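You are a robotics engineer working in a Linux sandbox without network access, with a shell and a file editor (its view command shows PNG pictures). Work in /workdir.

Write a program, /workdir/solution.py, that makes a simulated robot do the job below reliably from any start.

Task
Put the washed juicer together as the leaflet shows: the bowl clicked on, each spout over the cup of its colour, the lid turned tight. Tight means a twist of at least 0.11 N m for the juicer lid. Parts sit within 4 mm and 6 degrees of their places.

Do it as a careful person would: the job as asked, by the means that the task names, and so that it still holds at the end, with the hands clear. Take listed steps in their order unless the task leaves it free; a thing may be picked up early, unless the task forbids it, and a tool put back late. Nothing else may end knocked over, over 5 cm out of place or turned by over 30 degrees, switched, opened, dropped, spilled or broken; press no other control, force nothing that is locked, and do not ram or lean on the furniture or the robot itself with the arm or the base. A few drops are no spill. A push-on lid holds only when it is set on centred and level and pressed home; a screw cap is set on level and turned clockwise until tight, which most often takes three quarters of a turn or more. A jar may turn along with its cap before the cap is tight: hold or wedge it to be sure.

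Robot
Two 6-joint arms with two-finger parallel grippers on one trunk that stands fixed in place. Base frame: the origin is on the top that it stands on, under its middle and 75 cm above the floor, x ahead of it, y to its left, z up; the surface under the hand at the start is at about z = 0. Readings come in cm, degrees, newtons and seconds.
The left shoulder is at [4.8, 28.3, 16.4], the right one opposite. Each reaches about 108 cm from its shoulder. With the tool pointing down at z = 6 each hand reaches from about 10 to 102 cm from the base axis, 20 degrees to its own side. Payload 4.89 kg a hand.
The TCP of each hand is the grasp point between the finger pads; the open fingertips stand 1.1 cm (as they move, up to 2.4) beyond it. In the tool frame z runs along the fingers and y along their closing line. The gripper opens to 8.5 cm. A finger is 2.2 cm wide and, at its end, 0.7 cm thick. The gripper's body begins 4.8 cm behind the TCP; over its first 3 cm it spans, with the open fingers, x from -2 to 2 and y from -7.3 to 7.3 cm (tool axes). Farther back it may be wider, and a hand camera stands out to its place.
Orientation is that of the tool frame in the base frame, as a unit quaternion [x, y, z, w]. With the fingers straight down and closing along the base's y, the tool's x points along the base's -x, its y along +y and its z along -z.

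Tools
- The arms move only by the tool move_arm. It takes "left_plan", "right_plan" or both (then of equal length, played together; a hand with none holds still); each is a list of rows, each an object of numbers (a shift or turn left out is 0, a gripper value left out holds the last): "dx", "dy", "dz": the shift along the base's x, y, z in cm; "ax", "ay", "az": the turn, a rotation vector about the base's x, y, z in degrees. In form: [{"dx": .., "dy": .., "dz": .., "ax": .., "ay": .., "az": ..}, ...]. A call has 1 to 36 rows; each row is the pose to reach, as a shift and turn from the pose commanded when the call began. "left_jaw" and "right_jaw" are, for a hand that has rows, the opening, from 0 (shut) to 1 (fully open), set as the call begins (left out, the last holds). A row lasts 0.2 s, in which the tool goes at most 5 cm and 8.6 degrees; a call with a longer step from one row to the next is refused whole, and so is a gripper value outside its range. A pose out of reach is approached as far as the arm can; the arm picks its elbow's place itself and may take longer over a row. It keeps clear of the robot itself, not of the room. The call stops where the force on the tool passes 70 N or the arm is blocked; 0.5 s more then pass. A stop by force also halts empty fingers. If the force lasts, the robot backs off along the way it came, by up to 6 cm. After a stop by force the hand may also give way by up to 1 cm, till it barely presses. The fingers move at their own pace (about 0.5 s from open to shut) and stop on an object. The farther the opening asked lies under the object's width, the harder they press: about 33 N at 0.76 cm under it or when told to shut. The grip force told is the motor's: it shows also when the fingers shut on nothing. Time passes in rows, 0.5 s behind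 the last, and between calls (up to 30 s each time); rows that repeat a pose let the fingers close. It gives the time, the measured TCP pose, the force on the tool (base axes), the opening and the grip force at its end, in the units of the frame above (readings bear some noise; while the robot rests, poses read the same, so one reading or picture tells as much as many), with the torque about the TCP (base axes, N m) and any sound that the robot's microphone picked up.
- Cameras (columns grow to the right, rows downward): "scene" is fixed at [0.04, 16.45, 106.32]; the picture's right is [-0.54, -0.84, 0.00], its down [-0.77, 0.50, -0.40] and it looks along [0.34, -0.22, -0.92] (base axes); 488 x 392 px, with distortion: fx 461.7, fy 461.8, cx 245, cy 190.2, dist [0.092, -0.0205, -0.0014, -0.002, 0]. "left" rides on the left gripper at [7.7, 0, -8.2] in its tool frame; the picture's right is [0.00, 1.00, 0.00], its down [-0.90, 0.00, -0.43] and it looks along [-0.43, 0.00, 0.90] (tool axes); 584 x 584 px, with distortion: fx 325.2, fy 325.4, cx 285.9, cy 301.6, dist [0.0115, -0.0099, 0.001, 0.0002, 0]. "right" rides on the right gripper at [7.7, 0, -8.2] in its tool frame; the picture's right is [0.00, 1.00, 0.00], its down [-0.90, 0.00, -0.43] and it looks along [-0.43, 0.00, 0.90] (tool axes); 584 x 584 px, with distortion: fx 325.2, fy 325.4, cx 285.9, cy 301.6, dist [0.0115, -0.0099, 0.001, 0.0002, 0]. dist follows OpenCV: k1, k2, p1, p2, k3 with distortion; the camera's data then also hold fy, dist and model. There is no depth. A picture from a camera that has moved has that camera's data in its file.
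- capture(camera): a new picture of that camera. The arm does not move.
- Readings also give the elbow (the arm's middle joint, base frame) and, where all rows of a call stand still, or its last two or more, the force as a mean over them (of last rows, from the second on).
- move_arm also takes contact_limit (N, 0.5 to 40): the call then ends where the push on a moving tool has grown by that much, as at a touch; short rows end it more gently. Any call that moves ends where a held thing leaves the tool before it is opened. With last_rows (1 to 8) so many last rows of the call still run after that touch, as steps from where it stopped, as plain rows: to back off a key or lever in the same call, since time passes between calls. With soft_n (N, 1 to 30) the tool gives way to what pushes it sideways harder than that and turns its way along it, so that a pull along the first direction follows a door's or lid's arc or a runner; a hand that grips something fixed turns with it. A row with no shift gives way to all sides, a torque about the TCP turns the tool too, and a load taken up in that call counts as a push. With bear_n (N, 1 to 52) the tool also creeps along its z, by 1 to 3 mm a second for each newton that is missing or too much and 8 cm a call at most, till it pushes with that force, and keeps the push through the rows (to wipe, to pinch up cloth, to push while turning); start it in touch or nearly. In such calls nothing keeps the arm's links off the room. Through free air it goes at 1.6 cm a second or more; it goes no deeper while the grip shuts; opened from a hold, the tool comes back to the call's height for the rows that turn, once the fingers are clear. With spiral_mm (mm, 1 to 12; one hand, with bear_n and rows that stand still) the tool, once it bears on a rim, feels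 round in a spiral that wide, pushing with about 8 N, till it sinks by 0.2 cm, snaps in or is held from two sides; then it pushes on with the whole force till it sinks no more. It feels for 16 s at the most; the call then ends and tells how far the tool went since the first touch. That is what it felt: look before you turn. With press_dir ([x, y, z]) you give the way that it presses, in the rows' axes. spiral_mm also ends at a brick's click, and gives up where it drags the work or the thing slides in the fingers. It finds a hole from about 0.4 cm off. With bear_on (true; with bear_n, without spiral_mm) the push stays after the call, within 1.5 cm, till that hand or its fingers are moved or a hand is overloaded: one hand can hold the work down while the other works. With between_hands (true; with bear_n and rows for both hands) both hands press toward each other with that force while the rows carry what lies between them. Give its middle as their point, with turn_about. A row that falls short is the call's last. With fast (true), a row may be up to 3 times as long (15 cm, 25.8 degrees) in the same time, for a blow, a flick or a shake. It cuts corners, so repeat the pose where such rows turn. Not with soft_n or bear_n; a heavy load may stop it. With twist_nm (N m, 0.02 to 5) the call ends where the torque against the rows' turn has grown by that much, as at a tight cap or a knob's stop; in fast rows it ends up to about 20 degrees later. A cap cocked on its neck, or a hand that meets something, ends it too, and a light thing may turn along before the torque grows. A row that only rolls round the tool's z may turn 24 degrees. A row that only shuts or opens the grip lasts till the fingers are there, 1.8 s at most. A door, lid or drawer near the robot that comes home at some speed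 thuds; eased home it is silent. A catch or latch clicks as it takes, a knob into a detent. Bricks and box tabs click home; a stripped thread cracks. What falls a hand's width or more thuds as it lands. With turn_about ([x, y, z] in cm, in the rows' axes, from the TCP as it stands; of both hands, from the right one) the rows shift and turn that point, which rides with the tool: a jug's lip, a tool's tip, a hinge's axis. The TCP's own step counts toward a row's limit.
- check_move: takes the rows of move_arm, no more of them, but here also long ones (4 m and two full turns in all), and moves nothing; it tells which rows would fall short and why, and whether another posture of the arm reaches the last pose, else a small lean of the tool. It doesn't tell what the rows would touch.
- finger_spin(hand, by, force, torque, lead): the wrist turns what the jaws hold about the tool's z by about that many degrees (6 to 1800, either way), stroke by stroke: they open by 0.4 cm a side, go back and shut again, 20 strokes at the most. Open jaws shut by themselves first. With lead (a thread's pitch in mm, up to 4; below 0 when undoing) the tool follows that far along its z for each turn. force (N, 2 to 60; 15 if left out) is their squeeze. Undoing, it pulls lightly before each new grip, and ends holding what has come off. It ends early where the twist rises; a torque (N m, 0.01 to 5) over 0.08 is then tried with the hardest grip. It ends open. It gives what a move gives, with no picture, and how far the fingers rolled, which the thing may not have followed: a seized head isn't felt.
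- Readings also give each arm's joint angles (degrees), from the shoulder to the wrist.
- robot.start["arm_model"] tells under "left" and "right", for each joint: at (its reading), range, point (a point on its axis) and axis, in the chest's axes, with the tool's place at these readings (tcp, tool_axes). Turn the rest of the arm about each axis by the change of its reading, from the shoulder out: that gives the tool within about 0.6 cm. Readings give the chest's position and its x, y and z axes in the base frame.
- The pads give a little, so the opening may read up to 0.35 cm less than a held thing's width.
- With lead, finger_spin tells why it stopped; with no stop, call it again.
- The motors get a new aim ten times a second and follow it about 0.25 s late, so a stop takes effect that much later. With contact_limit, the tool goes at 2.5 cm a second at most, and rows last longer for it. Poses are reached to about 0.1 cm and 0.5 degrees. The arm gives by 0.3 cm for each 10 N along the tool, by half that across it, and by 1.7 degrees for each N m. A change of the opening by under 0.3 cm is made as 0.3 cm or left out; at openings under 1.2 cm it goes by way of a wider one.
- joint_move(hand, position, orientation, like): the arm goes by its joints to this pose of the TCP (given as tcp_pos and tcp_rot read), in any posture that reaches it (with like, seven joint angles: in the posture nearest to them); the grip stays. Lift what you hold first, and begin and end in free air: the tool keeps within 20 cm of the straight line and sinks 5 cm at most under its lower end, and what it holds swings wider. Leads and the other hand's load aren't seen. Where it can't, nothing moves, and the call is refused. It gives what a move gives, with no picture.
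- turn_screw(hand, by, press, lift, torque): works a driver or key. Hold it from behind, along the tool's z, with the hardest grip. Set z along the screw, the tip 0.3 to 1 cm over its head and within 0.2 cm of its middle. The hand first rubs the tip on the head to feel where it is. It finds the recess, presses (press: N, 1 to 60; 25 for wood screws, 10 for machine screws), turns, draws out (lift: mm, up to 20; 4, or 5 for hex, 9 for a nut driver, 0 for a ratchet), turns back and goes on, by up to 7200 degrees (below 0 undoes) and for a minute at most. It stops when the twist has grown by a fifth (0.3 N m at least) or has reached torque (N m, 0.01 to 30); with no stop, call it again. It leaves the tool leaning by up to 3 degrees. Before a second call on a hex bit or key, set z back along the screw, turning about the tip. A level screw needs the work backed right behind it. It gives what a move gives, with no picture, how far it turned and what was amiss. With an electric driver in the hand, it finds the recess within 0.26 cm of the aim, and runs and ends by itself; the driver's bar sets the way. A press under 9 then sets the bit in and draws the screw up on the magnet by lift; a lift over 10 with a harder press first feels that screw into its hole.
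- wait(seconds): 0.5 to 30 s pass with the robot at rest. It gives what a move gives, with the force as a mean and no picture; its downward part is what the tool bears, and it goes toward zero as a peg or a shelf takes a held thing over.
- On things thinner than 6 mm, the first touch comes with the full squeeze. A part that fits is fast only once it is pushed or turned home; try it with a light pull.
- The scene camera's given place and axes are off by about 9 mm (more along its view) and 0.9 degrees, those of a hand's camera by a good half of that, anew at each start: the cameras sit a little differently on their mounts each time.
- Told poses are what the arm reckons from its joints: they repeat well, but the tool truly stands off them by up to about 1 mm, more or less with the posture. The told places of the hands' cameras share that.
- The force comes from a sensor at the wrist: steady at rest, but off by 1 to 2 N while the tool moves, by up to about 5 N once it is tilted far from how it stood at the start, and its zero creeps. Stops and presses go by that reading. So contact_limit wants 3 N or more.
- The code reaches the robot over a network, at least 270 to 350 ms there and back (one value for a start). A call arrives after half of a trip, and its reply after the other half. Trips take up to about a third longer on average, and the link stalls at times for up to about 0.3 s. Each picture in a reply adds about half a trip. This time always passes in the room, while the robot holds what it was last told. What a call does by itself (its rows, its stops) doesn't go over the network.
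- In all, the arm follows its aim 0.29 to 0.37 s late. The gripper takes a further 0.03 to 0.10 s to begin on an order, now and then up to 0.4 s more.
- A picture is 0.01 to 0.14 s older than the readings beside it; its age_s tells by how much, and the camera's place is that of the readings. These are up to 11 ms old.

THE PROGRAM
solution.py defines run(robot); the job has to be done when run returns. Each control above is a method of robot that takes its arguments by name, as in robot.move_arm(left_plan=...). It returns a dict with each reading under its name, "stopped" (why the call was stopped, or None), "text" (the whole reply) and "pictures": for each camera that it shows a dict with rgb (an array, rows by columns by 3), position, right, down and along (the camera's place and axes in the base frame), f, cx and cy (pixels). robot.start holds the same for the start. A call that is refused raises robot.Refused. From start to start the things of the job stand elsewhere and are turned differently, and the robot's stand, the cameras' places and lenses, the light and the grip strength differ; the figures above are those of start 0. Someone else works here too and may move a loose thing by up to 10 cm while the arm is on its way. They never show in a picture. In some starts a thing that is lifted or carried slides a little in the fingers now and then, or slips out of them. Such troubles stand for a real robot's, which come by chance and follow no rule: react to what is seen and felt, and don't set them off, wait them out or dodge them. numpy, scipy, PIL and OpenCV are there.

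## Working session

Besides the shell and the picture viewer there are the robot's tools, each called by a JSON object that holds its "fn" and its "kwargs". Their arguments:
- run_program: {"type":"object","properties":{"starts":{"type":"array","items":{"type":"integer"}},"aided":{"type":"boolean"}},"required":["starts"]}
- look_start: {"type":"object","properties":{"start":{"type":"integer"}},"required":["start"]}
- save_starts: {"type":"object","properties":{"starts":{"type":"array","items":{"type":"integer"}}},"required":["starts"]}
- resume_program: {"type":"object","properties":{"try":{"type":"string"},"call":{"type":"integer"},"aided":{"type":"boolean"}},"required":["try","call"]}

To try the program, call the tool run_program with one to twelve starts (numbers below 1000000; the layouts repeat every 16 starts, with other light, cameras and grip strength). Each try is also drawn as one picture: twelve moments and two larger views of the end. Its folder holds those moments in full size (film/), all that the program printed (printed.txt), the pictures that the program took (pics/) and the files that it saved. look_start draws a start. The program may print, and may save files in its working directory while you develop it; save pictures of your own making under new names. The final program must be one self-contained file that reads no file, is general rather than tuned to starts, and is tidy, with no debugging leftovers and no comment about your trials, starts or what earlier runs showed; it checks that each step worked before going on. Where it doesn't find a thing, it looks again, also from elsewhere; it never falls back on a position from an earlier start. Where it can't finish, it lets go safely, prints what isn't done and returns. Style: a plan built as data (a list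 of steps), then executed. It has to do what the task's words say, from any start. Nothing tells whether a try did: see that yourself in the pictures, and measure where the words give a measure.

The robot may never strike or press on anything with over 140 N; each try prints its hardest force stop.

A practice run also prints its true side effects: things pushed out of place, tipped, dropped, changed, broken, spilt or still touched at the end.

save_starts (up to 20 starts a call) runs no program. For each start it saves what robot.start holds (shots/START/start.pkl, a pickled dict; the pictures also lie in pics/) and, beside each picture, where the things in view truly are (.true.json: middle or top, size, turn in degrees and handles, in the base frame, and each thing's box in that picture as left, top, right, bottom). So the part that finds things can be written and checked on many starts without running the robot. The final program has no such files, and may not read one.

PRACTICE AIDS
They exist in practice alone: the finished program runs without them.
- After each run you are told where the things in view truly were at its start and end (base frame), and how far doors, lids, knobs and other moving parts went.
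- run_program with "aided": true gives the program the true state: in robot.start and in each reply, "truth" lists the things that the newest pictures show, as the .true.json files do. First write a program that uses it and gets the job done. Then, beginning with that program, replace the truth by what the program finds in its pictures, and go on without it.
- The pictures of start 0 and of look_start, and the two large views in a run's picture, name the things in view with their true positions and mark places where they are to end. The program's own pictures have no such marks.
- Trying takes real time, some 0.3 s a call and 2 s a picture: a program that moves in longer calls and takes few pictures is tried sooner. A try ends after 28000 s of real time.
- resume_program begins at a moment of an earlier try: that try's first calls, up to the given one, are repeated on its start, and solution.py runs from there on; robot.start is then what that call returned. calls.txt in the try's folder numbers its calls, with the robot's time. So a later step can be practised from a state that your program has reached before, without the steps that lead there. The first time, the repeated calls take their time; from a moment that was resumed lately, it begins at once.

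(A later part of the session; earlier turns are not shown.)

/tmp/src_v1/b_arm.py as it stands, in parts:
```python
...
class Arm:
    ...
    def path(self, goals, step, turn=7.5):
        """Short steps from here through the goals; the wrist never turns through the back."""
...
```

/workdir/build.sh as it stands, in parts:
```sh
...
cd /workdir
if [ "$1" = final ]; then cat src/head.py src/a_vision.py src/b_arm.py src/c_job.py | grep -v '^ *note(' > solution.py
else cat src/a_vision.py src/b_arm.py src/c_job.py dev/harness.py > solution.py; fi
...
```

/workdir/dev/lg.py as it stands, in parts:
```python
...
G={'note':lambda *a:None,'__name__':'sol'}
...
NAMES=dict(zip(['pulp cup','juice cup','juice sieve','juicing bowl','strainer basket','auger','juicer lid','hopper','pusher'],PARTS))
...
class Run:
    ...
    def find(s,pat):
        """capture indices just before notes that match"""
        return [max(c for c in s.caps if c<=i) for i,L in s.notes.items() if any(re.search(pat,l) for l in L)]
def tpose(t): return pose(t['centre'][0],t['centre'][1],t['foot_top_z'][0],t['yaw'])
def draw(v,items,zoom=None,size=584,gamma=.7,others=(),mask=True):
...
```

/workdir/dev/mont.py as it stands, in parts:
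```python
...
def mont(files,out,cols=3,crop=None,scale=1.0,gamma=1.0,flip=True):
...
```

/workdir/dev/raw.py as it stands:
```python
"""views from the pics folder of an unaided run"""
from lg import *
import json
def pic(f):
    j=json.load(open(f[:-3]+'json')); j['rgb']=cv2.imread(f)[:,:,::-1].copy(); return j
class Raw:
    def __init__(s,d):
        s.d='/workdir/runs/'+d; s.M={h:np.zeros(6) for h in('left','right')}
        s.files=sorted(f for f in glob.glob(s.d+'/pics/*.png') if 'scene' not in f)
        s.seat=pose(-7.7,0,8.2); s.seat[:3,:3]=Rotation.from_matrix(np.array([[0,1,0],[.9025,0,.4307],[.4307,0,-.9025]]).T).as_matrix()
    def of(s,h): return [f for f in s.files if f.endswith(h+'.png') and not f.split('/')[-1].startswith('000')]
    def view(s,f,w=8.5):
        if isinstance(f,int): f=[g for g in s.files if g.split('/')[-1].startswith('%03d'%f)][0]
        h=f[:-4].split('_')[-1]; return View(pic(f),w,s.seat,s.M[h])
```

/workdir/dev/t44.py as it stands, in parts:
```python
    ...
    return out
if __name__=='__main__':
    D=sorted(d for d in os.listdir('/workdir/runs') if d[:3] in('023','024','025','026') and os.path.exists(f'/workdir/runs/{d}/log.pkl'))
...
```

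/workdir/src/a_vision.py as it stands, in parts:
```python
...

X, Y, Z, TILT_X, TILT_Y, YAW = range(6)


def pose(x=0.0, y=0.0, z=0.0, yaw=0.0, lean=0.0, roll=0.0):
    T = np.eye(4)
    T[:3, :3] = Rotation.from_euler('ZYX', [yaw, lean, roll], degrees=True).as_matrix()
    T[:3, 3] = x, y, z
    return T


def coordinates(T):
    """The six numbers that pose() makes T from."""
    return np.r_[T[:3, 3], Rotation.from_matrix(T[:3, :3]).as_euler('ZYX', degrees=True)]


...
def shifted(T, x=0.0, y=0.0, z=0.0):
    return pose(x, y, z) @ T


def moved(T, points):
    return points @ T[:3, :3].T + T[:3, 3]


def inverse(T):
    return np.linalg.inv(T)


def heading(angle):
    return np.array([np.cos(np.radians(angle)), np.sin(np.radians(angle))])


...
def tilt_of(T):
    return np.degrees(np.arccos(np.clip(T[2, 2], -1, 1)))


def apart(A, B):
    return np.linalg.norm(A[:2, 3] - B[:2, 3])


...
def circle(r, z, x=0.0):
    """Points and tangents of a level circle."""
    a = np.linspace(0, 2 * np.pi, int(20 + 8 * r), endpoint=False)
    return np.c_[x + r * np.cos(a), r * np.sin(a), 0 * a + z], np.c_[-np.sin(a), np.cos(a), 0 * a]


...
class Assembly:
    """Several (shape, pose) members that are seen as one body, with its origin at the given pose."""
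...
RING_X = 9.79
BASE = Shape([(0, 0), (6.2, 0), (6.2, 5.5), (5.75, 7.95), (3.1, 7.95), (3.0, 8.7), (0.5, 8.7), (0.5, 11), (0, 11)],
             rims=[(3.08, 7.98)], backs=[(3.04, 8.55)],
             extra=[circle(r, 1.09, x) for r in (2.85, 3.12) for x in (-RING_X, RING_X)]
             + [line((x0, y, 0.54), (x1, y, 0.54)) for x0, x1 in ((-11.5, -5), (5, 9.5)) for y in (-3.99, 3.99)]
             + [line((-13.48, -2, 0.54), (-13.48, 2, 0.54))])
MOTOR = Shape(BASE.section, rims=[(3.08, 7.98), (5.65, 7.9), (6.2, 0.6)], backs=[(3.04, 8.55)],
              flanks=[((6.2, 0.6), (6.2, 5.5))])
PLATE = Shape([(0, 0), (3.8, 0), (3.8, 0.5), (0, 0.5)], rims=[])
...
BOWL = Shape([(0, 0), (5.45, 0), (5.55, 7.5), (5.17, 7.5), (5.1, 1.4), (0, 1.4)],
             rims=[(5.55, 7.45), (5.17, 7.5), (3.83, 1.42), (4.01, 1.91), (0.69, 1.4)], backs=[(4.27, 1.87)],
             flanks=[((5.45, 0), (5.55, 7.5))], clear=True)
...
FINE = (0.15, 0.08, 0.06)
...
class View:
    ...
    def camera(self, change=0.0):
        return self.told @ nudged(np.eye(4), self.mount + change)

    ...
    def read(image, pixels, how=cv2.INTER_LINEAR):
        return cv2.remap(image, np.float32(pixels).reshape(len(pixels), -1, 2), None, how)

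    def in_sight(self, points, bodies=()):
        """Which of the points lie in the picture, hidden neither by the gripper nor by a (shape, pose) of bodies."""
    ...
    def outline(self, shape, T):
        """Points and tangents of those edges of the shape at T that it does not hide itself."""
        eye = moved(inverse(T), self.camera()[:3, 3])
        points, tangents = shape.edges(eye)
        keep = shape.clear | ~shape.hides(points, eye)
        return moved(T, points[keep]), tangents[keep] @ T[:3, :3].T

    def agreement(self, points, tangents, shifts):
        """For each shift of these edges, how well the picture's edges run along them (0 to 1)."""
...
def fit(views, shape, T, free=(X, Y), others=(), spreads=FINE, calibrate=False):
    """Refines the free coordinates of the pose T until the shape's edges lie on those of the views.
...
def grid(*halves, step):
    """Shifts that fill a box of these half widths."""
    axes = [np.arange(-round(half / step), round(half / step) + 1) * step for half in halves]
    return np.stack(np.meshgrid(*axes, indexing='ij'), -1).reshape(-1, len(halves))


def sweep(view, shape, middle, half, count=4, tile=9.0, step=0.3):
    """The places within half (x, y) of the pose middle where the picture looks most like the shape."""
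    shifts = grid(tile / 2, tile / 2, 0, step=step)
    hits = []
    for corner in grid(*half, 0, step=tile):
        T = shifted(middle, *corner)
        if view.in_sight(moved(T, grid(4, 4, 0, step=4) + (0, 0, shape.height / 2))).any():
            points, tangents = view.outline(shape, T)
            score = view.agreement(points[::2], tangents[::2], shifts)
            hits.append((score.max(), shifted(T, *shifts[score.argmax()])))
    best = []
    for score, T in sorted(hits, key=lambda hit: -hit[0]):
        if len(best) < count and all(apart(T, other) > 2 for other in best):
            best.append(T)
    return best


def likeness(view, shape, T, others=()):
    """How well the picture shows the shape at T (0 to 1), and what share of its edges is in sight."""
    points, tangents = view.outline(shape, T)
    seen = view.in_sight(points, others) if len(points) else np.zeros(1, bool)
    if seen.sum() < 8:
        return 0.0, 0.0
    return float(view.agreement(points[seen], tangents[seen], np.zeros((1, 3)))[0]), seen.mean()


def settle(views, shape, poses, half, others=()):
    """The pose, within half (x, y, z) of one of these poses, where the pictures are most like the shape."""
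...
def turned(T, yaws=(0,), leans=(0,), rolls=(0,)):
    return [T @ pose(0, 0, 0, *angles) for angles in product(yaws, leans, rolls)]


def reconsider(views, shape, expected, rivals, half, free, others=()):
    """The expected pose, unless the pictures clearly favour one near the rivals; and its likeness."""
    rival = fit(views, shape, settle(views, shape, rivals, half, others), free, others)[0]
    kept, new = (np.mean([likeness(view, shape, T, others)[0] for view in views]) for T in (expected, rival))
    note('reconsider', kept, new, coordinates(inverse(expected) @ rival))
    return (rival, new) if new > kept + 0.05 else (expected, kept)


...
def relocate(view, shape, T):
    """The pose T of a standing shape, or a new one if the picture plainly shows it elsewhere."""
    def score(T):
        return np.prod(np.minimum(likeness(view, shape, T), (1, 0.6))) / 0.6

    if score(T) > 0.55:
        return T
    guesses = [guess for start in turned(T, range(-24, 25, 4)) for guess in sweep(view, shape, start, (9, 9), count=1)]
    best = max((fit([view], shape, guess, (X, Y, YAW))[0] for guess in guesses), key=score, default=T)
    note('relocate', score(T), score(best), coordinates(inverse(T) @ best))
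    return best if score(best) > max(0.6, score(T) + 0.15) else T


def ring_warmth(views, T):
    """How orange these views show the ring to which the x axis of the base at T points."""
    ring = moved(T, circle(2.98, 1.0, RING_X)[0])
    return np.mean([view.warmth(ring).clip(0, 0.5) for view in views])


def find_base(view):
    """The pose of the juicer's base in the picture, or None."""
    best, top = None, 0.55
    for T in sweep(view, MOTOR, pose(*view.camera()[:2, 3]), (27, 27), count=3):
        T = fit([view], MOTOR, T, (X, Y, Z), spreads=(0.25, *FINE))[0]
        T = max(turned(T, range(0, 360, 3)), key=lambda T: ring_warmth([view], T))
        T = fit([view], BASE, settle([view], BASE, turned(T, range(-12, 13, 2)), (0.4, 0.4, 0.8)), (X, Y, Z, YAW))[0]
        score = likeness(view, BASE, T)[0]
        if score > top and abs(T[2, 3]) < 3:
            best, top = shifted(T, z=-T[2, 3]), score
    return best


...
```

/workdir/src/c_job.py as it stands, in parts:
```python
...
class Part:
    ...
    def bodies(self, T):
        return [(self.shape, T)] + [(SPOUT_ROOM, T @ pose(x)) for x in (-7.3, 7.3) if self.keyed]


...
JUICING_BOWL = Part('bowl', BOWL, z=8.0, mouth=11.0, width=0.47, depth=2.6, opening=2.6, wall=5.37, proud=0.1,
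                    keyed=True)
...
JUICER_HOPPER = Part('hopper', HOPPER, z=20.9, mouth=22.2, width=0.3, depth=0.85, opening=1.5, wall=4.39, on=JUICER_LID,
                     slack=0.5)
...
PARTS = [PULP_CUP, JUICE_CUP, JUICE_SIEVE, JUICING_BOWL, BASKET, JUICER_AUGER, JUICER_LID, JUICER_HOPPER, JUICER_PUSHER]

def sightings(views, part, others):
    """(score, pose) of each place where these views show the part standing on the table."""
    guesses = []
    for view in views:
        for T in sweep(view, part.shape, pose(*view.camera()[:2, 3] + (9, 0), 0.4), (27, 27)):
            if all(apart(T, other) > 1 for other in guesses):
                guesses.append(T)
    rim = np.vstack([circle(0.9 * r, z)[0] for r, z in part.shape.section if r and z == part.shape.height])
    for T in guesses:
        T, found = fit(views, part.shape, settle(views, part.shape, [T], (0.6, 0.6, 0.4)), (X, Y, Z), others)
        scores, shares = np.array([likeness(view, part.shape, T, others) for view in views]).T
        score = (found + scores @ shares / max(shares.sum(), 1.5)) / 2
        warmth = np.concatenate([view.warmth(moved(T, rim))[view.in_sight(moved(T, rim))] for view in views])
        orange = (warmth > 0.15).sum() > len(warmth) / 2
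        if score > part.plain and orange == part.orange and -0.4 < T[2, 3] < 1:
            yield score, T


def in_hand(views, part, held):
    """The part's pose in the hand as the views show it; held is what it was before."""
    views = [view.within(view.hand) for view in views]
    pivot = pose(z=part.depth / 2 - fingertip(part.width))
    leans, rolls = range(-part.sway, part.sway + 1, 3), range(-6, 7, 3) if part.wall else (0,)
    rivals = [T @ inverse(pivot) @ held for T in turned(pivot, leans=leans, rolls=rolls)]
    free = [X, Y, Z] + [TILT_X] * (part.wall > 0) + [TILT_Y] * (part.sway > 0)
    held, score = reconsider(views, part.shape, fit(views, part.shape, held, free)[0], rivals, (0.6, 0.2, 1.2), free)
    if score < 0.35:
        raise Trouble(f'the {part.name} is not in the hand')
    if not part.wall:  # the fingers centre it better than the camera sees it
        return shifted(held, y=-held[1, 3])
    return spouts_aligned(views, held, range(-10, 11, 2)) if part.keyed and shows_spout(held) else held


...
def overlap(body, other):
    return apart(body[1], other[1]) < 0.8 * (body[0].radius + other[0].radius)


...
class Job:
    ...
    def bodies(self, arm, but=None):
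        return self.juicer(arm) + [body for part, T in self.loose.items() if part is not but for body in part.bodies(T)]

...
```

```bash
cd /workdir/dev; cat > t45.py <<'E'
from raw import *
import os
r=Run('029_start74'); last=None
print(r.view(302).truth['hopper'])
for i in r.caps:
    if i>285 and i<416:
        t={t['name']:t for t in r.log[i][2].get('truth') or []}.get('hopper')
        if t:
            k={a:b for a,b in t.items() if a in('centre','foot_top_z','tilt','size','yaw','lean')}
            if k!=last: print(i,k); last=k
mont([draw(r.view(i),[],gamma=.7,mask=False) for i in(302,310,334,348,360,400)],'/tmp/a.png',cols=3,scale=.85)
print()
for d in sorted(os.listdir('/workdir/runs')):
    if d[:3] in('012','018','019','023','024','025','026','029') and os.path.exists(f'/workdir/runs/{d}/log.pkl'):
        tr=open(f'/workdir/runs/{d}/trace.txt').read()
        if 'left the tool' in tr or 'slips in' in tr:
            r=Run(d)
            for l in r.trace:
                if 'left the tool' in l:
                    i=int(l.split()[0]); 
                    for c in [c for c in r.caps if c>i][:4]:
                        T=[(t['name'],t['centre'],t['foot_top_z'],t.get('tilt')) for t in r.log[c][2].get('truth') or [] if t['name'] in NAMES and np.hypot(*(np.array(t['centre'][:2])-r.log[i][2][('left' if l.split()[2]=='l' else 'right')+'_tcp_pos'][:2]))<8]
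                        if T: print(d,i,' '.join(l.split()[3:6]),T); break
E
python3 t45.py
```

```text
{'name': 'hopper', 'centre': [21.6, 39.0, 2.5], 'size': [9.1, 9.1, 3.3], 'yaw': 109.0, 'tilt': 9, 'foot_top_z': [-0.1, 5.0]}
290 {'centre': [22.7, 42.3, 2.1], 'size': [9.1, 9.1, 3.3], 'yaw': 115.0, 'tilt': 0, 'foot_top_z': [0.4, 3.7]}
298 {'centre': [21.6, 39.0, 2.5], 'size': [9.1, 9.1, 3.3], 'yaw': 109.0, 'tilt': 9, 'foot_top_z': [-0.1, 5.0]}
340 {'centre': [22.1, 38.2, 9.5], 'size': [9.1, 9.1, 3.3], 'yaw': 119.0, 'tilt': 5, 'foot_top_z': [7.4, 11.6]}
344 {'centre': [22.0, 37.8, 2.4], 'size': [9.1, 9.1, 3.3], 'yaw': 123.0, 'tilt': 8, 'foot_top_z': [-0.1, 5.0]}
363 {'centre': [22.1, 37.6, 2.6], 'size': [9.1, 9.1, 3.3], 'yaw': 121.0, 'tilt': 11, 'foot_top_z': [-0.2, 5.3]}
365 {'centre': [22.0, 37.6, 2.4], 'size': [9.1, 9.1, 3.3], 'yaw': 120.0, 'tilt': 8, 'foot_top_z': [-0.1, 4.9]}
396 {'centre': [23.1, 38.0, 2.1], 'size': [9.1, 9.1, 3.3], 'yaw': 129.0, 'tilt': 0, 'foot_top_z': [0.4, 3.7]}

012_start20 220 p=[27.11, 27.74, 8.24] [('hopper', [27.2, 31.5, 2.1], [0.4, 3.7], 0)]
018_start20 143 p=[42.66, -2.71, 18.27] [('juicing bowl', [42.6, -2.9, 11.8], [8.0, 15.5], 0)]
018_start23 162 p=[32.31, 24.94, 10.97] [('auger', [32.3, 24.9, 4.1], [0.4, 7.8], 0)]
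018_start38 143 p=[21.44, -22.84, 25.85] [('strainer basket', [22.4, -19.0, 4.1], [0.4, 7.7], 0)]
019_start35 140 p=[27.66, -31.75, 11.79] [('strainer basket', [25.3, -35.8, 4.1], [0.4, 7.7], 0)]
019_start44 191 p=[36.28, -20.41, 12.71] [('juicer lid', [36.3, -20.3, 4.2], [0.4, 7.9], 0)]
023_start52 187 p=[42.78, -29.79, 14.29] [('juicer lid', [42.7, -30.0, 4.2], [0.4, 7.9], 0)]
023_start52 207 p=[42.67, -30.03, 14.19] [('juicer lid', [42.7, -30.3, 4.2], [0.4, 7.9], 0)]
023_start52 277 p=[27.18, 27.53, 8.19] [('hopper', [27.2, 32.0, 2.1], [0.4, 3.7], 0)]
024_start61 237 p=[27.91, 29.4, 7.95] [('hopper', [27.9, 33.7, 2.1], [0.4, 3.7], 0)]
024_start64 115 p=[38.9, 19.08, 20.84] [('auger', [31.9, 20.5, 4.1], [0.4, 7.8], 0), ('juicing bowl', [37.3, 24.9, 6.3], [-0.3, 12.9], 43)]
024_start65 204 p=[38.12, 1.56, 23.36] [('strainer basket', [38.1, 1.6, 13.1], [9.4, 16.7], 0), ('auger', [38.1, 1.5, 13.1], [9.4, 16.8], 0), ('juicing bowl', [38.1, 1.5, 11.8], [8.0, 15.5], 0), ('juicer lid', [38.1, 1.5, 18.5], [14.7, 22.2], 0)]
029_start74 295 p=[23.36, 37.73, 13.01] [('hopper', [21.6, 39.0, 2.5], [-0.1, 5.0], 9), ('pusher', [23.4, 30.4, 4.4], [0.4, 8.4], 0)]
```

View /tmp/a.png

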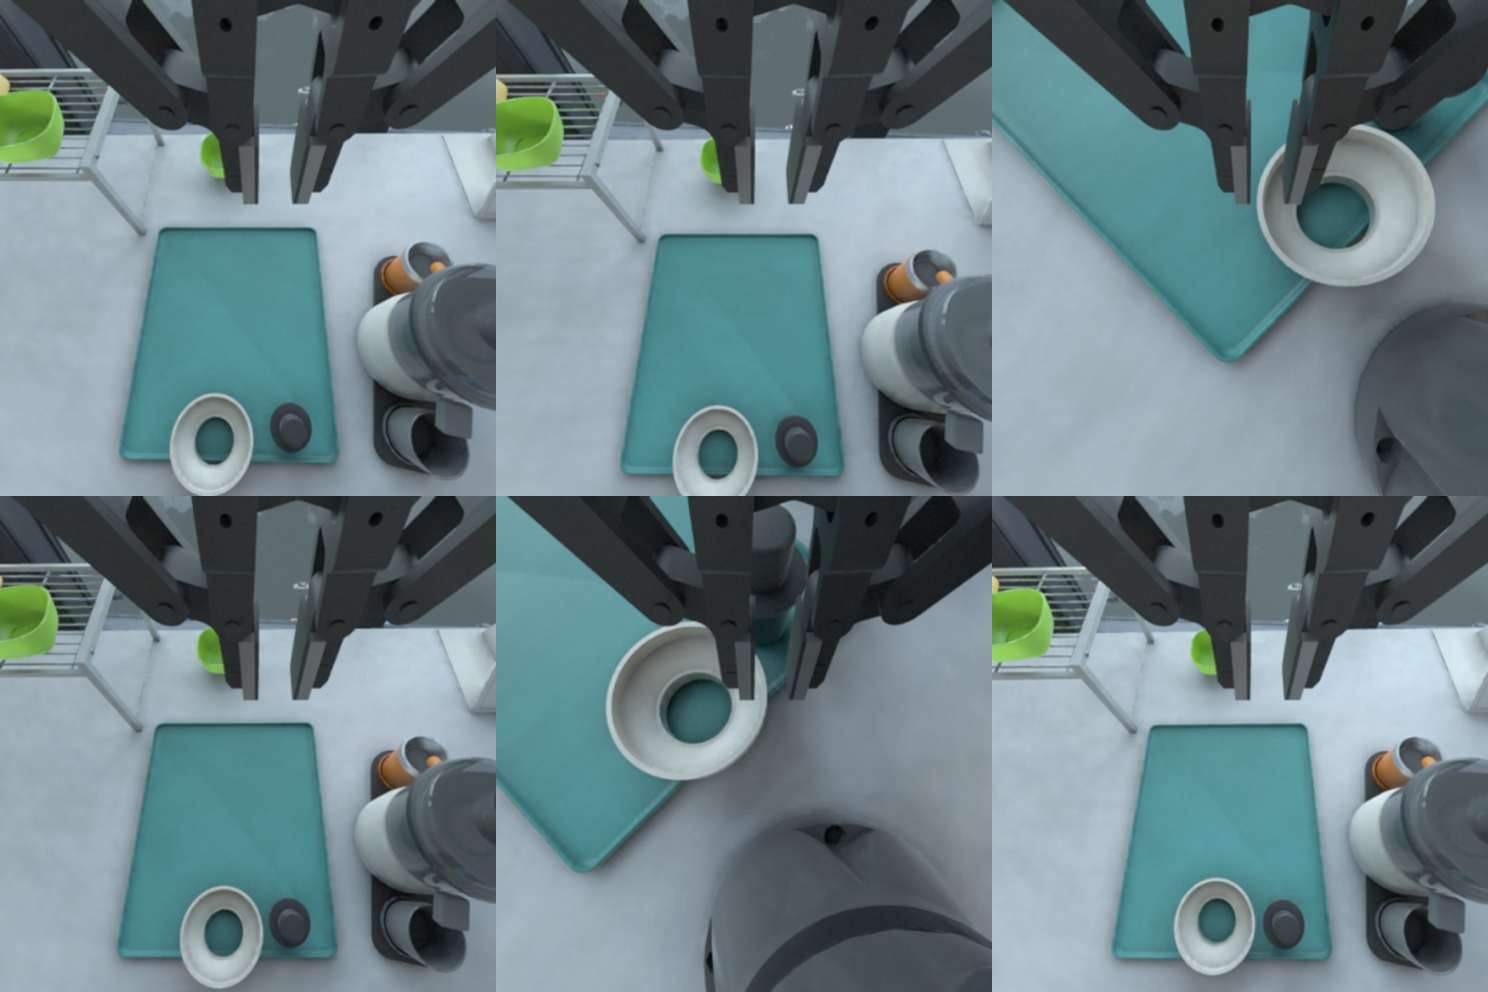

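```bash
cd /workdir; cp -r src /tmp/src_v2; python3 - <<'E'
def rep(s,a,b):
    assert s.count(a)==1,(s.count(a),a); return s.replace(a,b)
p='src/a_vision.py'; s=open(p).read()
a=s.index("def sweep("); b=s.index("def likeness(")
s=s[:a]+'''def sweep(view, shape, middles, half, count=4, tile=9.0, step=0.3):
    """The places within half (x, y) of the poses middles where the picture looks most like the shape."""
    shifts = grid(tile / 2, tile / 2, 0, step=step)
    hits = []
    for middle, corner in product(middles, grid(*half, 0, step=tile)):
        T = shifted(middle, *corner)
        if view.in_sight(moved(T, grid(4, 4, 0, step=4) + (0, 0, shape.height / 2))).any():
            points, tangents = view.outline(shape, T)
            score = view.agreement(points[::2], tangents[::2], shifts)
            hits.append((score.max(), shifted(T, *shifts[score.argmax()])))
    best = []
    for score, T in sorted(hits, key=lambda hit: -hit[0]):
        if len(best) < count and all(apart(T, other) > 2 for other in best):
            best.append(T)
    return best


'''+s[b:]
a=s.index("    if score(T) > 0.55:\n"); b=s.index("def ring_warmth")
s=s[:a]+'''    guesses = [T] + sweep(view, shape, turned(T, range(-24, 25, 3)), (9, 9))
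    best = max((fit([view], shape, guess, (X, Y, YAW), spreads=(0.25, *FINE))[0] for guess in guesses), key=score)
    note('relocate', score(T), score(best), coordinates(inverse(T) @ best))
    return best if score(best) > max(0.55, score(T) + 0.1) else T


'''+s[b:]
s=rep(s,"sweep(view, MOTOR, pose(*view.camera()[:2, 3]), (27, 27), count=3)","sweep(view, MOTOR, [pose(*view.camera()[:2, 3])], (27, 27), count=3)")
open(p,'w').write(s)
p='src/c_job.py'; s=open(p).read()
s=rep(s,"sweep(view, part.shape, pose(*view.camera()[:2, 3] + (9, 0), 0.4), (27, 27))","sweep(view, part.shape, [pose(*view.camera()[:2, 3] + (9, 0), 0.4)], (27, 27))")
open(p,'w').write(s)
E
cat > dev/t46.py <<'E'
from raw import *
import os
G['note']=lambda *a:print('    ',*[np.round(x,2) if not isinstance(x,str) else x for x in a]) if a[0]=='relocate' else None
rng=np.random.default_rng(0)
for d in sorted(os.listdir('/workdir/runs')):
    if d[:3] in('023','024','025','026','029') and os.path.exists(f'/workdir/runs/{d}/log.pkl'):
        if 'Trouble' not in open(f'/workdir/runs/{d}/trace.txt').read(): continue
        r=Run(d); k=0
        for i,L in sorted(r.notes.items()):
            if any('Trouble' in l for l in L) and k<2 and len(r.base)==2:
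                c=[c for c in r.caps if c>i][0]; v=r.view(c); B=r.base[v.side]
                if apart(v.hand,B)>12 or 'different' in L[-1]: continue
                k+=1; fitted={}
                for j,M in sorted(r.notes.items()):
                    for l in M:
                        m=re.match(r'check (\D+) \d',l)
                        if m and j<=i: p=[p for p in PARTS if p.name==m[1]][0]; fitted[p]=pose(p.x,0,p.z)
                print(d,c,len(fitted))
                for off in (pose(),pose(*.4*heading(rng.uniform(0,360)),0,rng.uniform(-2,2)),pose(*9*heading(rng.uniform(0,360)),0,rng.uniform(-20,20))):
                    W=B@off; A=Assembly([(BASE,W)]+[b for p,T in fitted.items() for b in p.bodies(W@T)],W); t=time.time()
                    G['note']=lambda *a:print('   %.2f %.2f'%a[1:3],end='') if a[0]=='relocate' else None
                    T=relocate(v,A,W); print(' ->',coordinates(inverse(B)@T)[[0,1,3]],end='')
                print(' %.1fs'%(time.time()-t))
E
cd dev; timeout 560 python3 t46.py | paste - - | cut -c1-190
```

```text
023_start39 120 2	   0.88 0.88 -> [ 0.  0. -0.]   0.81 0.88 -> [-0.26 -0.3  -0.92]   -0.08 0.88 -> [-0.08 -0.04 -0.45] 1.0s
023_start39 132 2	   0.87 0.89 -> [ 0.  0. -0.]   0.76 0.89 -> [-0.09 -0.09 -0.34]   -0.08 0.89 -> [-0.09 -0.09 -0.34] 1.0s
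023_start47 306 8	   0.78 0.79 -> [ 0.  0. -0.]   0.66 0.79 -> [-0.01  0.08 -0.1 ]   0.03 0.79 -> [-0.01  0.08 -0.1 ] 4.2s
023_start50 138 4	   0.78 0.78 -> [-0.  0.  0.]   0.64 0.78 -> [ 0.01 -0.01  0.11]   0.03 0.78 -> [ 0.01 -0.01  0.11] 1.9s
023_start52 190 6	   0.81 0.82 -> [0. 0. 0.]   0.70 0.82 -> [ 0.01 -0.07 -0.02]   0.01 0.82 -> [ 0.01 -0.07 -0.02] 3.1s
023_start52 210 6	   0.82 0.83 -> [0. 0. 0.]   0.73 0.83 -> [ 0.39  0.07 -1.5 ]   0.08 0.83 -> [ 0.03 -0.04 -0.02] 3.0s
023_start54 90 2	   0.81 0.82 -> [0. 0. 0.]   0.70 0.82 -> [-0.07 -0.01  0.05]   0.13 0.82 -> [-0.07 -0.01  0.05] 1.0s
023_start54 297 8	   0.75 0.78 -> [0. 0. 0.]   0.69 0.78 -> [-0.16 -0.37  0.6 ]   -0.03 0.78 -> [-0.05 -0.07  0.06] 4.3s
023_start56 68 1	   0.88 0.88 -> [-0.  0.  0.]   0.71 0.88 -> [-0.02  0.01 -0.11]   0.12 0.88 -> [-0.02  0.01 -0.1 ] 0.7s
024_start61 240 7	   0.79 0.80 -> [0. 0. 0.]   0.58 0.80 -> [ 0.02  0.   -0.19]   0.01 0.80 -> [ 0.02  0.   -0.18] 3.4s
024_start63 137 4	   0.81 0.81 -> [ 0.  0. -0.]   0.68 0.81 -> [-0.   -0.    0.12]   -0.10 0.81 -> [-0.   -0.    0.13] 1.8s
024_start64 118 3	   0.84 0.84 -> [ 0.  0. -0.]   0.66 0.84 -> [-0.    0.01 -0.01]   0.05 0.84 -> [-0.    0.01 -0.01] 1.4s
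024_start64 159 3	   0.87 0.87 -> [-0.  0.  0.]   0.65 0.87 -> [ 0.01 -0.01 -0.04]   0.01 0.87 -> [ 0.01 -0.01 -0.04] 1.2s
024_start69 182 6	   0.76 0.77 -> [ 0.  0. -0.]   0.56 0.77 -> [-0.04  0.02 -0.14]   -0.01 0.77 -> [-0.04  0.02 -0.14] 2.8s
024_start70 138 4	   0.78 0.78 -> [ 0.  0. -0.]   0.67 0.78 -> [ 0.01 -0.01  0.35]   0.09 0.78 -> [ 0.01 -0.01  0.35] 1.9s
025_start72 47 0	   0.95 0.95 -> [-0. -0.  0.]   0.81 0.95 -> [0.   0.01 0.03]   -0.01 0.95 -> [0.   0.01 0.03] 0.4s
025_start77 47 0	   0.95 0.95 -> [ 0.  0. -0.]   0.77 0.95 -> [-0.01 -0.01 -0.02]   -0.05 0.95 -> [-0.01 -0.01 -0.02] 0.4s
026_start64 261 8	   0.80 0.80 -> [ 0. -0. -0.]   0.72 0.80 -> [-0.26  0.3  -1.58]   -0.06 0.80 -> [ 0.    0.04 -0.17] 4.3s
029_start73 61 0	   0.94 0.94 -> [ 0. -0. -0.]   0.81 0.94 -> [-0.03  0.   -0.07]   -0.04 0.94 -> [-0.03  0.   -0.06] 0.4s
029_start73 213 6	   0.78 0.78 -> [-0.  0.  0.]   0.65 0.78 -> [-0.02 -0.01 -0.02]   0.07 0.78 -> [-0.02 -0.01 -0.02] 2.9s
029_start74 105 2	   0.86 0.87 -> [ 0.  0. -0.]   0.73 0.87 -> [ 0.02 -0.04  0.01]   0.27 0.87 -> [ 0.02 -0.04  0.01] 0.8s
029_start74 298 7	   0.74 0.74 -> [ 0.  0. -0.]   0.58 0.74 -> [-0.   -0.04  0.09]   -0.01 0.74 -> [-0.   -0.04  0.09] 3.5s
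029_start77 153 3	   0.87 0.88 -> [-0. -0.  0.]   0.70 0.88 -> [-0.01 -0.07 -0.18]   -0.12 0.88 -> [-0.01 -0.07 -0.18] 1.3s
029_start77 173 3	   0.86 0.87 -> [-0. -0.  0.]   0.72 0.87 -> [-0.01 -0.08 -0.18]   0.06 0.87 -> [-0.01 -0.08 -0.18] 1.3s
029_start79 91 2	   0.89 0.89 -> [ 0. -0.  0.]   0.65 0.89 -> [-0.05 -0.01  0.14]   -0.03 0.89 -> [-0.05 -0.01  0.14] 1.1s
029_start79 165 4	   0.81 0.81 -> [0. 0. 0.]   0.68 0.81 -> [-0.01 -0.    0.15]   -0.01 0.81 -> [-0.01 -0.    0.15] 2.1s
029_start82 201 6	   0.74 0.75 -> [-0.  0.  0.]   0.63 0.75 -> [-0.    0.08 -0.17]   -0.00 0.75 -> [-0.    0.08 -0.17] 3.1s
029_start83 154 3	   0.80 0.85 -> [ 0.  0. -0.]   0.66 0.85 -> [-0.22  0.01  0.16]   0.04 0.85 -> [-0.22  0.01  0.16] 1.2s
029_start83 206 3	   0.81 0.85 -> [ 0.  0. -0.]   0.63 0.85 -> [-0.25 -0.02  0.17]   0.08 0.85 -> [-0.25 -0.02  0.17] 1.3s
029_start84 256 7	   0.82 0.82 -> [ 0. -0. -0.]   0.68 0.82 -> [ 0.06 -0.01 -0.1 ]   -0.03 0.82 -> [ 0.06 -0.01 -0.09] 3.5s
```

```bash
cd /workdir; grep -n "def sightings" -A 20 src/c_job.py | head -24; python3 - <<'E'
def rep(s,a,b):
    assert s.count(a)==1,(s.count(a),a); return s.replace(a,b)
p='src/a_vision.py'; s=open(p).read()
s=rep(s,"max(0.55, score(T) + 0.1)","max(0.55, score(T) + 0.04)")
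s=rep(s,"X, Y, Z, TILT_X, TILT_Y, YAW = range(6)\n","X, Y, Z, TILT_X, TILT_Y, YAW = range(6)\nUPRIGHT, LEANING = (X, Y, Z), (X, Y, Z, TILT_X, TILT_Y)\n")
s=rep(s,'''def reconsider(''','''def tipped(shape, T, angles):
    """The shape at T, tipped about its middle by each pair of these angles."""
    middle = pose(z=shape.height / 2)
    return [each @ inverse(middle) for each in turned(T @ middle, leans=angles, rolls=angles)]


def reconsider(''')
open(p,'w').write(s)
p='src/c_job.py'; s=open(p).read()
a=s.index("def sightings("); b=s.index("def in_hand(")
s=s[:a]+'''def sightings(views, part, others, leaning=False):
    """(score, pose) of each place where these views show the part on the table, upright or leaning on something."""
    shape = part.shape
    stances = [pose(0, 0, 0.4 + shape.section[1, 0] * np.sin(np.radians(tilt)), yaw, tilt)
               for tilt in (range(10, 50, 10) if leaning else (0,)) for yaw in np.arange(0, 360, 360 / (1 + tilt // 2))]
    guesses = []
    for view in views:
        middles = [shifted(T, *view.camera()[:2, 3] + (9, 0)) for T in stances]
        for T in sweep(view, shape, middles, (18, 18) if leaning else (27, 27)):
            if leaning or all(apart(T, other) > 1 for other in guesses):
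                guesses.append(T)
    rim = np.vstack([circle(0.9 * r, z)[0] for r, z in shape.section if r and z == shape.height])
    for T in guesses:
        T = settle(views, shape, tipped(shape, T, (-5, 0, 5)) if leaning else [T], (0.6, 0.6, 0.4 + 0.6 * leaning))
        T, found = fit(views, shape, T, LEANING if leaning else UPRIGHT, others)
        scores, shares = np.array([likeness(view, shape, T, others) for view in views]).T
        score = (found + scores @ shares / max(shares.sum(), 1.5)) / 2 - 0.05 * leaning
        warmth = np.concatenate([view.warmth(moved(T, rim))[view.in_sight(moved(T, rim))] for view in views])
        orange = (warmth > 0.15).sum() > len(warmth) / 2
        lowest = moved(T, circle(*shape.section[1])[0])[:, 2].min()
        if score > part.plain and orange == part.orange and -0.4 < lowest < 1 + leaning:
            yield score, T


'''+s[b:]
open(p,'w').write(s)
E
cat > dev/t47.py <<'E'
from raw import *
def juicer(r,side,n):
    B=r.base[side]; return [(BASE,B)]+[(PLATE,B@pose(x)) for x in(-RING_X,RING_X)]+[b for p in PARTS[:n] for b in p.bodies(B@pose(p.x,0,p.z))]
def show(r,caps,part,name):
    V=[r.view(c) for c in caps]; oth=juicer(r,V[0].side,PARTS.index(part))
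    print(r.d[-11:],caps,[v.truth.get(name) for v in V if name in v.truth][:1])
    for lean in(False,True):
        t=time.time(); H=sorted(sightings(V,part,oth,lean),key=lambda h:-h[0])
        print('  ',lean,'%.1fs'%(time.time()-t),[(round(float(s),2),moved(T,np.array([0,0,part.shape.height/2])).round(1).tolist(),round(tilt_of(T))) for s,T in H[:4]],len(H))
if __name__=='__main__':
    r=Run('029_start74')
    for caps in((300,302,304),(346,348,350),(398,400,402)): show(r,caps,JUICER_HOPPER,'hopper')
    r=Run('024_start64'); print([(c,r.log[c][1]['camera'][0]) for c in r.caps if 115<c<175])
    show(r,[c for c in r.caps if c>118][:3],JUICING_BOWL,'juicing bowl')
    show(r,[c for c in r.caps if c>118][3:7],JUICING_BOWL,'juicing bowl')
E
cd dev; timeout 560 python3 t47.py
```

```text
57:def sightings(views, part, others):
58-    """(score, pose) of each place where these views show the part standing on the table."""
59-    guesses = []
60-    for view in views:
61-        for T in sweep(view, part.shape, [pose(*view.camera()[:2, 3] + (9, 0), 0.4)], (27, 27)):
62-            if all(apart(T, other) > 1 for other in guesses):
63-                guesses.append(T)
64-    rim = np.vstack([circle(0.9 * r, z)[0] for r, z in part.shape.section if r and z == part.shape.height])
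65-    for T in guesses:
66-        T, found = fit(views, part.shape, settle(views, part.shape, [T], (0.6, 0.6, 0.4)), (X, Y, Z), others)
67-        scores, shares = np.array([likeness(view, part.shape, T, others) for view in views]).T
68-        score = (found + scores @ shares / max(shares.sum(), 1.5)) / 2
69-        warmth = np.concatenate([view.warmth(moved(T, rim))[view.in_sight(moved(T, rim))] for view in views])
70-        orange = (warmth > 0.15).sum() > len(warmth) / 2
71-        if score > part.plain and orange == part.orange and -0.4 < T[2, 3] < 1:
72-            yield score, T
73-
74-
75-def in_hand(views, part, held):
76-    """The part's pose in the hand as the views show it; held is what it was before."""
77-    views = [view.within(view.hand) for view in views]
029_start74 (300, 302, 304) [{'name': 'hopper', 'centre': [21.6, 39.0, 2.5], 'size': [9.1, 9.1, 3.3], 'yaw': 109.0, 'tilt': 9, 'foot_top_z': [-0.1, 5.0]}]
   False 0.6s [] 0
   True 10.2s [(0.72, [21.4, 38.8, 2.5], 9), (0.72, [21.4, 38.8, 2.5], 9), (0.72, [21.4, 38.8, 2.5], 9), (0.46, [22.0, 38.9, 2.8], 19)] 5
029_start74 (346, 348, 350) [{'name': 'hopper', 'centre': [22.0, 37.8, 2.4], 'size': [9.1, 9.1, 3.3], 'yaw': 123.0, 'tilt': 8, 'foot_top_z': [-0.1, 5.0]}]
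   False 0.7s [(0.69, [22.0, 37.6, 2.6], 0)] 1
   True 10.4s [(0.73, [21.8, 37.6, 2.5], 8), (0.73, [21.8, 37.6, 2.5], 8), (0.72, [21.8, 37.6, 2.5], 8), (0.51, [22.1, 37.5, 2.6], 17)] 4
029_start74 (398, 400, 402) [{'name': 'hopper', 'centre': [23.1, 38.0, 2.1], 'size': [9.1, 9.1, 3.3], 'yaw': 129.0, 'tilt': 0, 'foot_top_z': [0.4, 3.7]}]
   False 0.6s [(0.81, [23.0, 37.8, 2.2], 0)] 1
   True 10.1s [(0.76, [23.0, 37.8, 2.2], 1), (0.76, [23.0, 37.8, 2.2], 1), (0.76, [23.0, 37.8, 2.2], 1), (0.47, [22.8, 37.8, 2.8], 30)] 4
[(118, 'l'), (120, 'l'), (122, 'l'), (124, 'l'), (126, 'l'), (128, 'l'), (130, 'l'), (132, 'l'), (134, 'r'), (136, 'r'), (138, 'r'), (140, 'r'), (142, 'l'), (144, 'l'), (146, 'l'), (148, 'l'), (151, 'r'), (153, 'r'), (155, 'r'), (157, 'r'), (159, 'r'), (161, 'r'), (163, 'r'), (165, 'r'), (168, 'l'), (170, 'l'), (172, 'l'), (174, 'l')]
024_start64 [120, 122, 124] [{'name': 'juicing bowl', 'centre': [37.3, 24.9, 6.3], 'size': [17.6, 11.2, 7.5], 'yaw': -58.0, 'tilt': 43, 'foot_top_z': [-0.3, 12.9]}]
   False 0.7s [] 0
   True 14.7s [] 0
024_start64 [126, 128, 130, 132] [{'name': 'juicing bowl', 'centre': [37.3, 24.9, 6.3], 'size': [17.6, 11.2, 7.5], 'yaw': -58.0, 'tilt': 43, 'foot_top_z': [-0.3, 12.9]}]
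   False 1.0s [] 0
   True 19.7s [] 0
```

```bash
cd /workdir/dev; cat > t48.py <<'E'
from t47 import *
r=Run('024_start64'); V=[r.view(c) for c in(120,122,124)]; oth=juicer(r,'left',3)
best=[]
for yaw in range(0,360,10):
    T=pose(37.3,24.9,6.3,yaw,43)@pose(z=-3.75); best.append((np.mean([likeness(v,BOWL,T)[0] for v in V]),yaw,T))
s,yaw,T=max(best,key=lambda b:b[0]); T=settle(V,BOWL,tipped(BOWL,T,(-4,0,4)),(.6,.6,.6)); T,f=fit(V,BOWL,T,LEANING,oth)
print(s,yaw,f,coordinates(T),[likeness(v,BOWL,T,oth) for v in V],moved(T,circle(5.45,0)[0])[:,2].min())
st=[pose(0,0,.4+5.45*np.sin(np.radians(t)),y,t) for t in range(10,50,10) for y in np.arange(0,360,360/(1+t//2))]
for v in V:
    for S in sweep(v,BOWL,[shifted(S,*v.camera()[:2,3]+(9,0)) for S in st],(18,18)): print(coordinates(S),likeness(v,BOWL,S))
mont([draw(v,[(BOWL,T)],zoom=2.2) for v in V],'/tmp/a.png',cols=3,scale=.8)
E
python3 t48.py
```

```text
0.48350089931684054 30 0.2898786016213449 [35.15 23.64  3.54 28.35 42.91 -2.43] [(0.4025931556384784, np.float64(1.0)), (0.49962241786300754, np.float64(1.0)), (0.5861762951893411, np.float64(1.0))] -0.16804794885459629
[ 33.48  -5.89   1.35 180.    10.     0.  ] (0.5139340355282738, np.float64(1.0))
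[  63.18   34.61    3.12 -135.     30.      0.  ] (0.47613472224112585, np.float64(0.9053627760252366))
[ 29.88  32.21   2.26 -98.18  20.     0.  ] (0.46959593357183993, np.float64(0.975))
[65.28 34.31  3.9  17.14 40.    0.  ] (0.4887184338691907, np.float64(0.6230031948881789))
[  62.58   34.42    3.9  -171.43   40.      0.  ] (0.4956038321606368, np.float64(1.0))
[ 29.88  32.62   1.35 -60.    10.     0.  ] (0.41485558237348286, np.float64(0.7021943573667712))
[66.18 36.82  3.9   0.   40.    0.  ] (0.4879552729995796, np.float64(0.7124600638977636))
[ 43.68  -3.08   3.9  137.14  40.     0.  ] (0.4455876144459873, np.float64(0.9555555555555556))
[35.19 23.79  3.9  34.29 40.    0.  ] (0.53829761675209, np.float64(1.0))
[29.79 32.79  1.35  0.   10.    0.  ] (0.45268860811032124, np.float64(1.0))
[31.29 22.59  3.12  0.   30.    0.  ] (0.33144078330388144, np.float64(1.0))
[  62.19   36.09    3.12 -135.     30.      0.  ] (0.5501673221588135, np.float64(0.4037854889589905))
```

View /tmp/a.png

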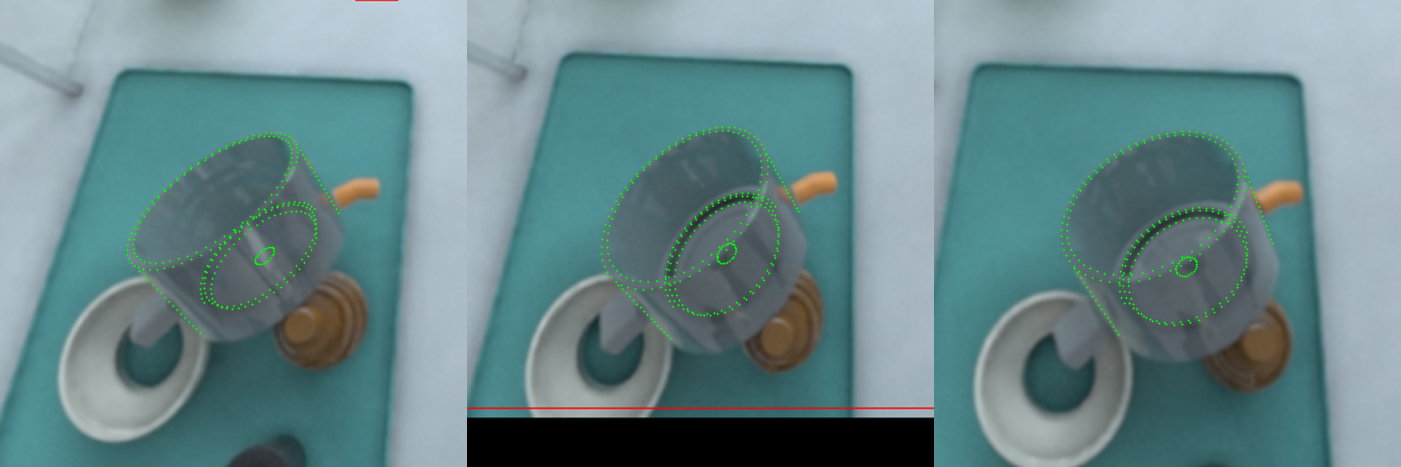

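```bash
cd /workdir; sed -i 's/for tilt in (range(10, 50, 10) if leaning else (0,))/for tilt in ((10, 20) if leaning else (0,))/' src/c_job.py; cat > dev/t49.py <<'E'
from t47 import *
import os
from multiprocessing import Pool
def one(d):
    r=Run(d); out=[]
    for i in r.find('^hits')[:2]:
        V=[r.view(c) for c in [c for c in r.caps if c<=i][-3:]]; oth=juicer(r,V[0].side,0)
        T0={}
        for c in r.caps:
            if c<=i+30: 
                for t in r.log[c][2].get('truth') or []: T0.setdefault(t['name'],t)
        bodies={n:(p.shape,tpose(T0[n])) for n,p in NAMES.items() if n in T0}
        for n,p in NAMES.items():
            up=[s for s,T in sightings(V,p,oth) if n in bodies and apart(T,bodies[n][1])<1.5]
            H=list(sightings(V,p,oth,True))
            own=[(s,tilt_of(T)) for s,T in H if n in bodies and apart(T,bodies[n][1])<3]
            false=[(s,T) for s,T in H if not any(overlap((p.shape,T),b) for b in list(bodies.values())+oth)]
            cross=[s for s,T in H if any(overlap((p.shape,T),b) for m,b in bodies.items() if m!=n)]
            if own and (not up or max(own)[0]>max(up)): out.append(f'{d} {n} LEANWINS up {max(up,default=0):.2f} lean {max(own)[0]:.2f} tilt {max(own)[1]:.0f}')
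            if false: s,T=max(false,key=lambda h:h[0]); out.append(f'{d} {n} FALSE {s:.2f} {coordinates(T)[:3].round(0)}')
            if cross and max(cross)>.55: out.append(f'{d} {n} cross {max(cross):.2f}')
    return out
if __name__=='__main__':
    D=sorted(d for d in os.listdir('/workdir/runs') if d[:3] in('023','024') and os.path.exists(f'/workdir/runs/{d}/log.pkl'))[::2]
    with Pool(2) as p:
        for o in p.imap(one,D): print('\n'.join(o) or '-',flush=True)
E
cd dev; OMP_NUM_THREADS=1 timeout 570 python3 t49.py
```

```text
023_start32 juice sieve FALSE 0.63 [ 56. -43.   1.]
023_start32 hopper FALSE 0.45 [ 53. -40.   2.]
023_start32 pusher FALSE 0.59 [ 56. -42.   2.]
023_start32 pusher cross 0.56
023_start39 juice sieve FALSE 0.65 [ 56. -43.   2.]
023_start39 hopper FALSE 0.47 [ 52. -45.   2.]
023_start39 pusher FALSE 0.66 [ 56. -43.   0.]
023_start46 juice sieve FALSE 0.62 [ 56. -40.   2.]
023_start46 pusher FALSE 0.59 [ 56. -40.   1.]
023_start49 pusher FALSE 0.55 [ 54. -44.   3.]
023_start51 pusher FALSE 0.48 [ 55. -45.   2.]
023_start54 pusher FALSE 0.56 [ 52. -34.   1.]
024_start57 pusher FALSE 0.48 [ 55. -40.   1.]
024_start59 pusher FALSE 0.46 [ 55. -49.   2.]
024_start61 pusher FALSE 0.57 [ 55. -44.   3.]
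024_start63 juice sieve FALSE 0.62 [ 51. -39.   2.]
024_start63 pusher FALSE 0.56 [ 51. -39.   2.]
024_start65 auger LEANWINS up 0.51 lean 0.52 tilt 2
024_start65 pusher FALSE 0.55 [ 54. -44.   2.]
024_start70 pusher FALSE 0.56 [ 52. -34.   1.]
```

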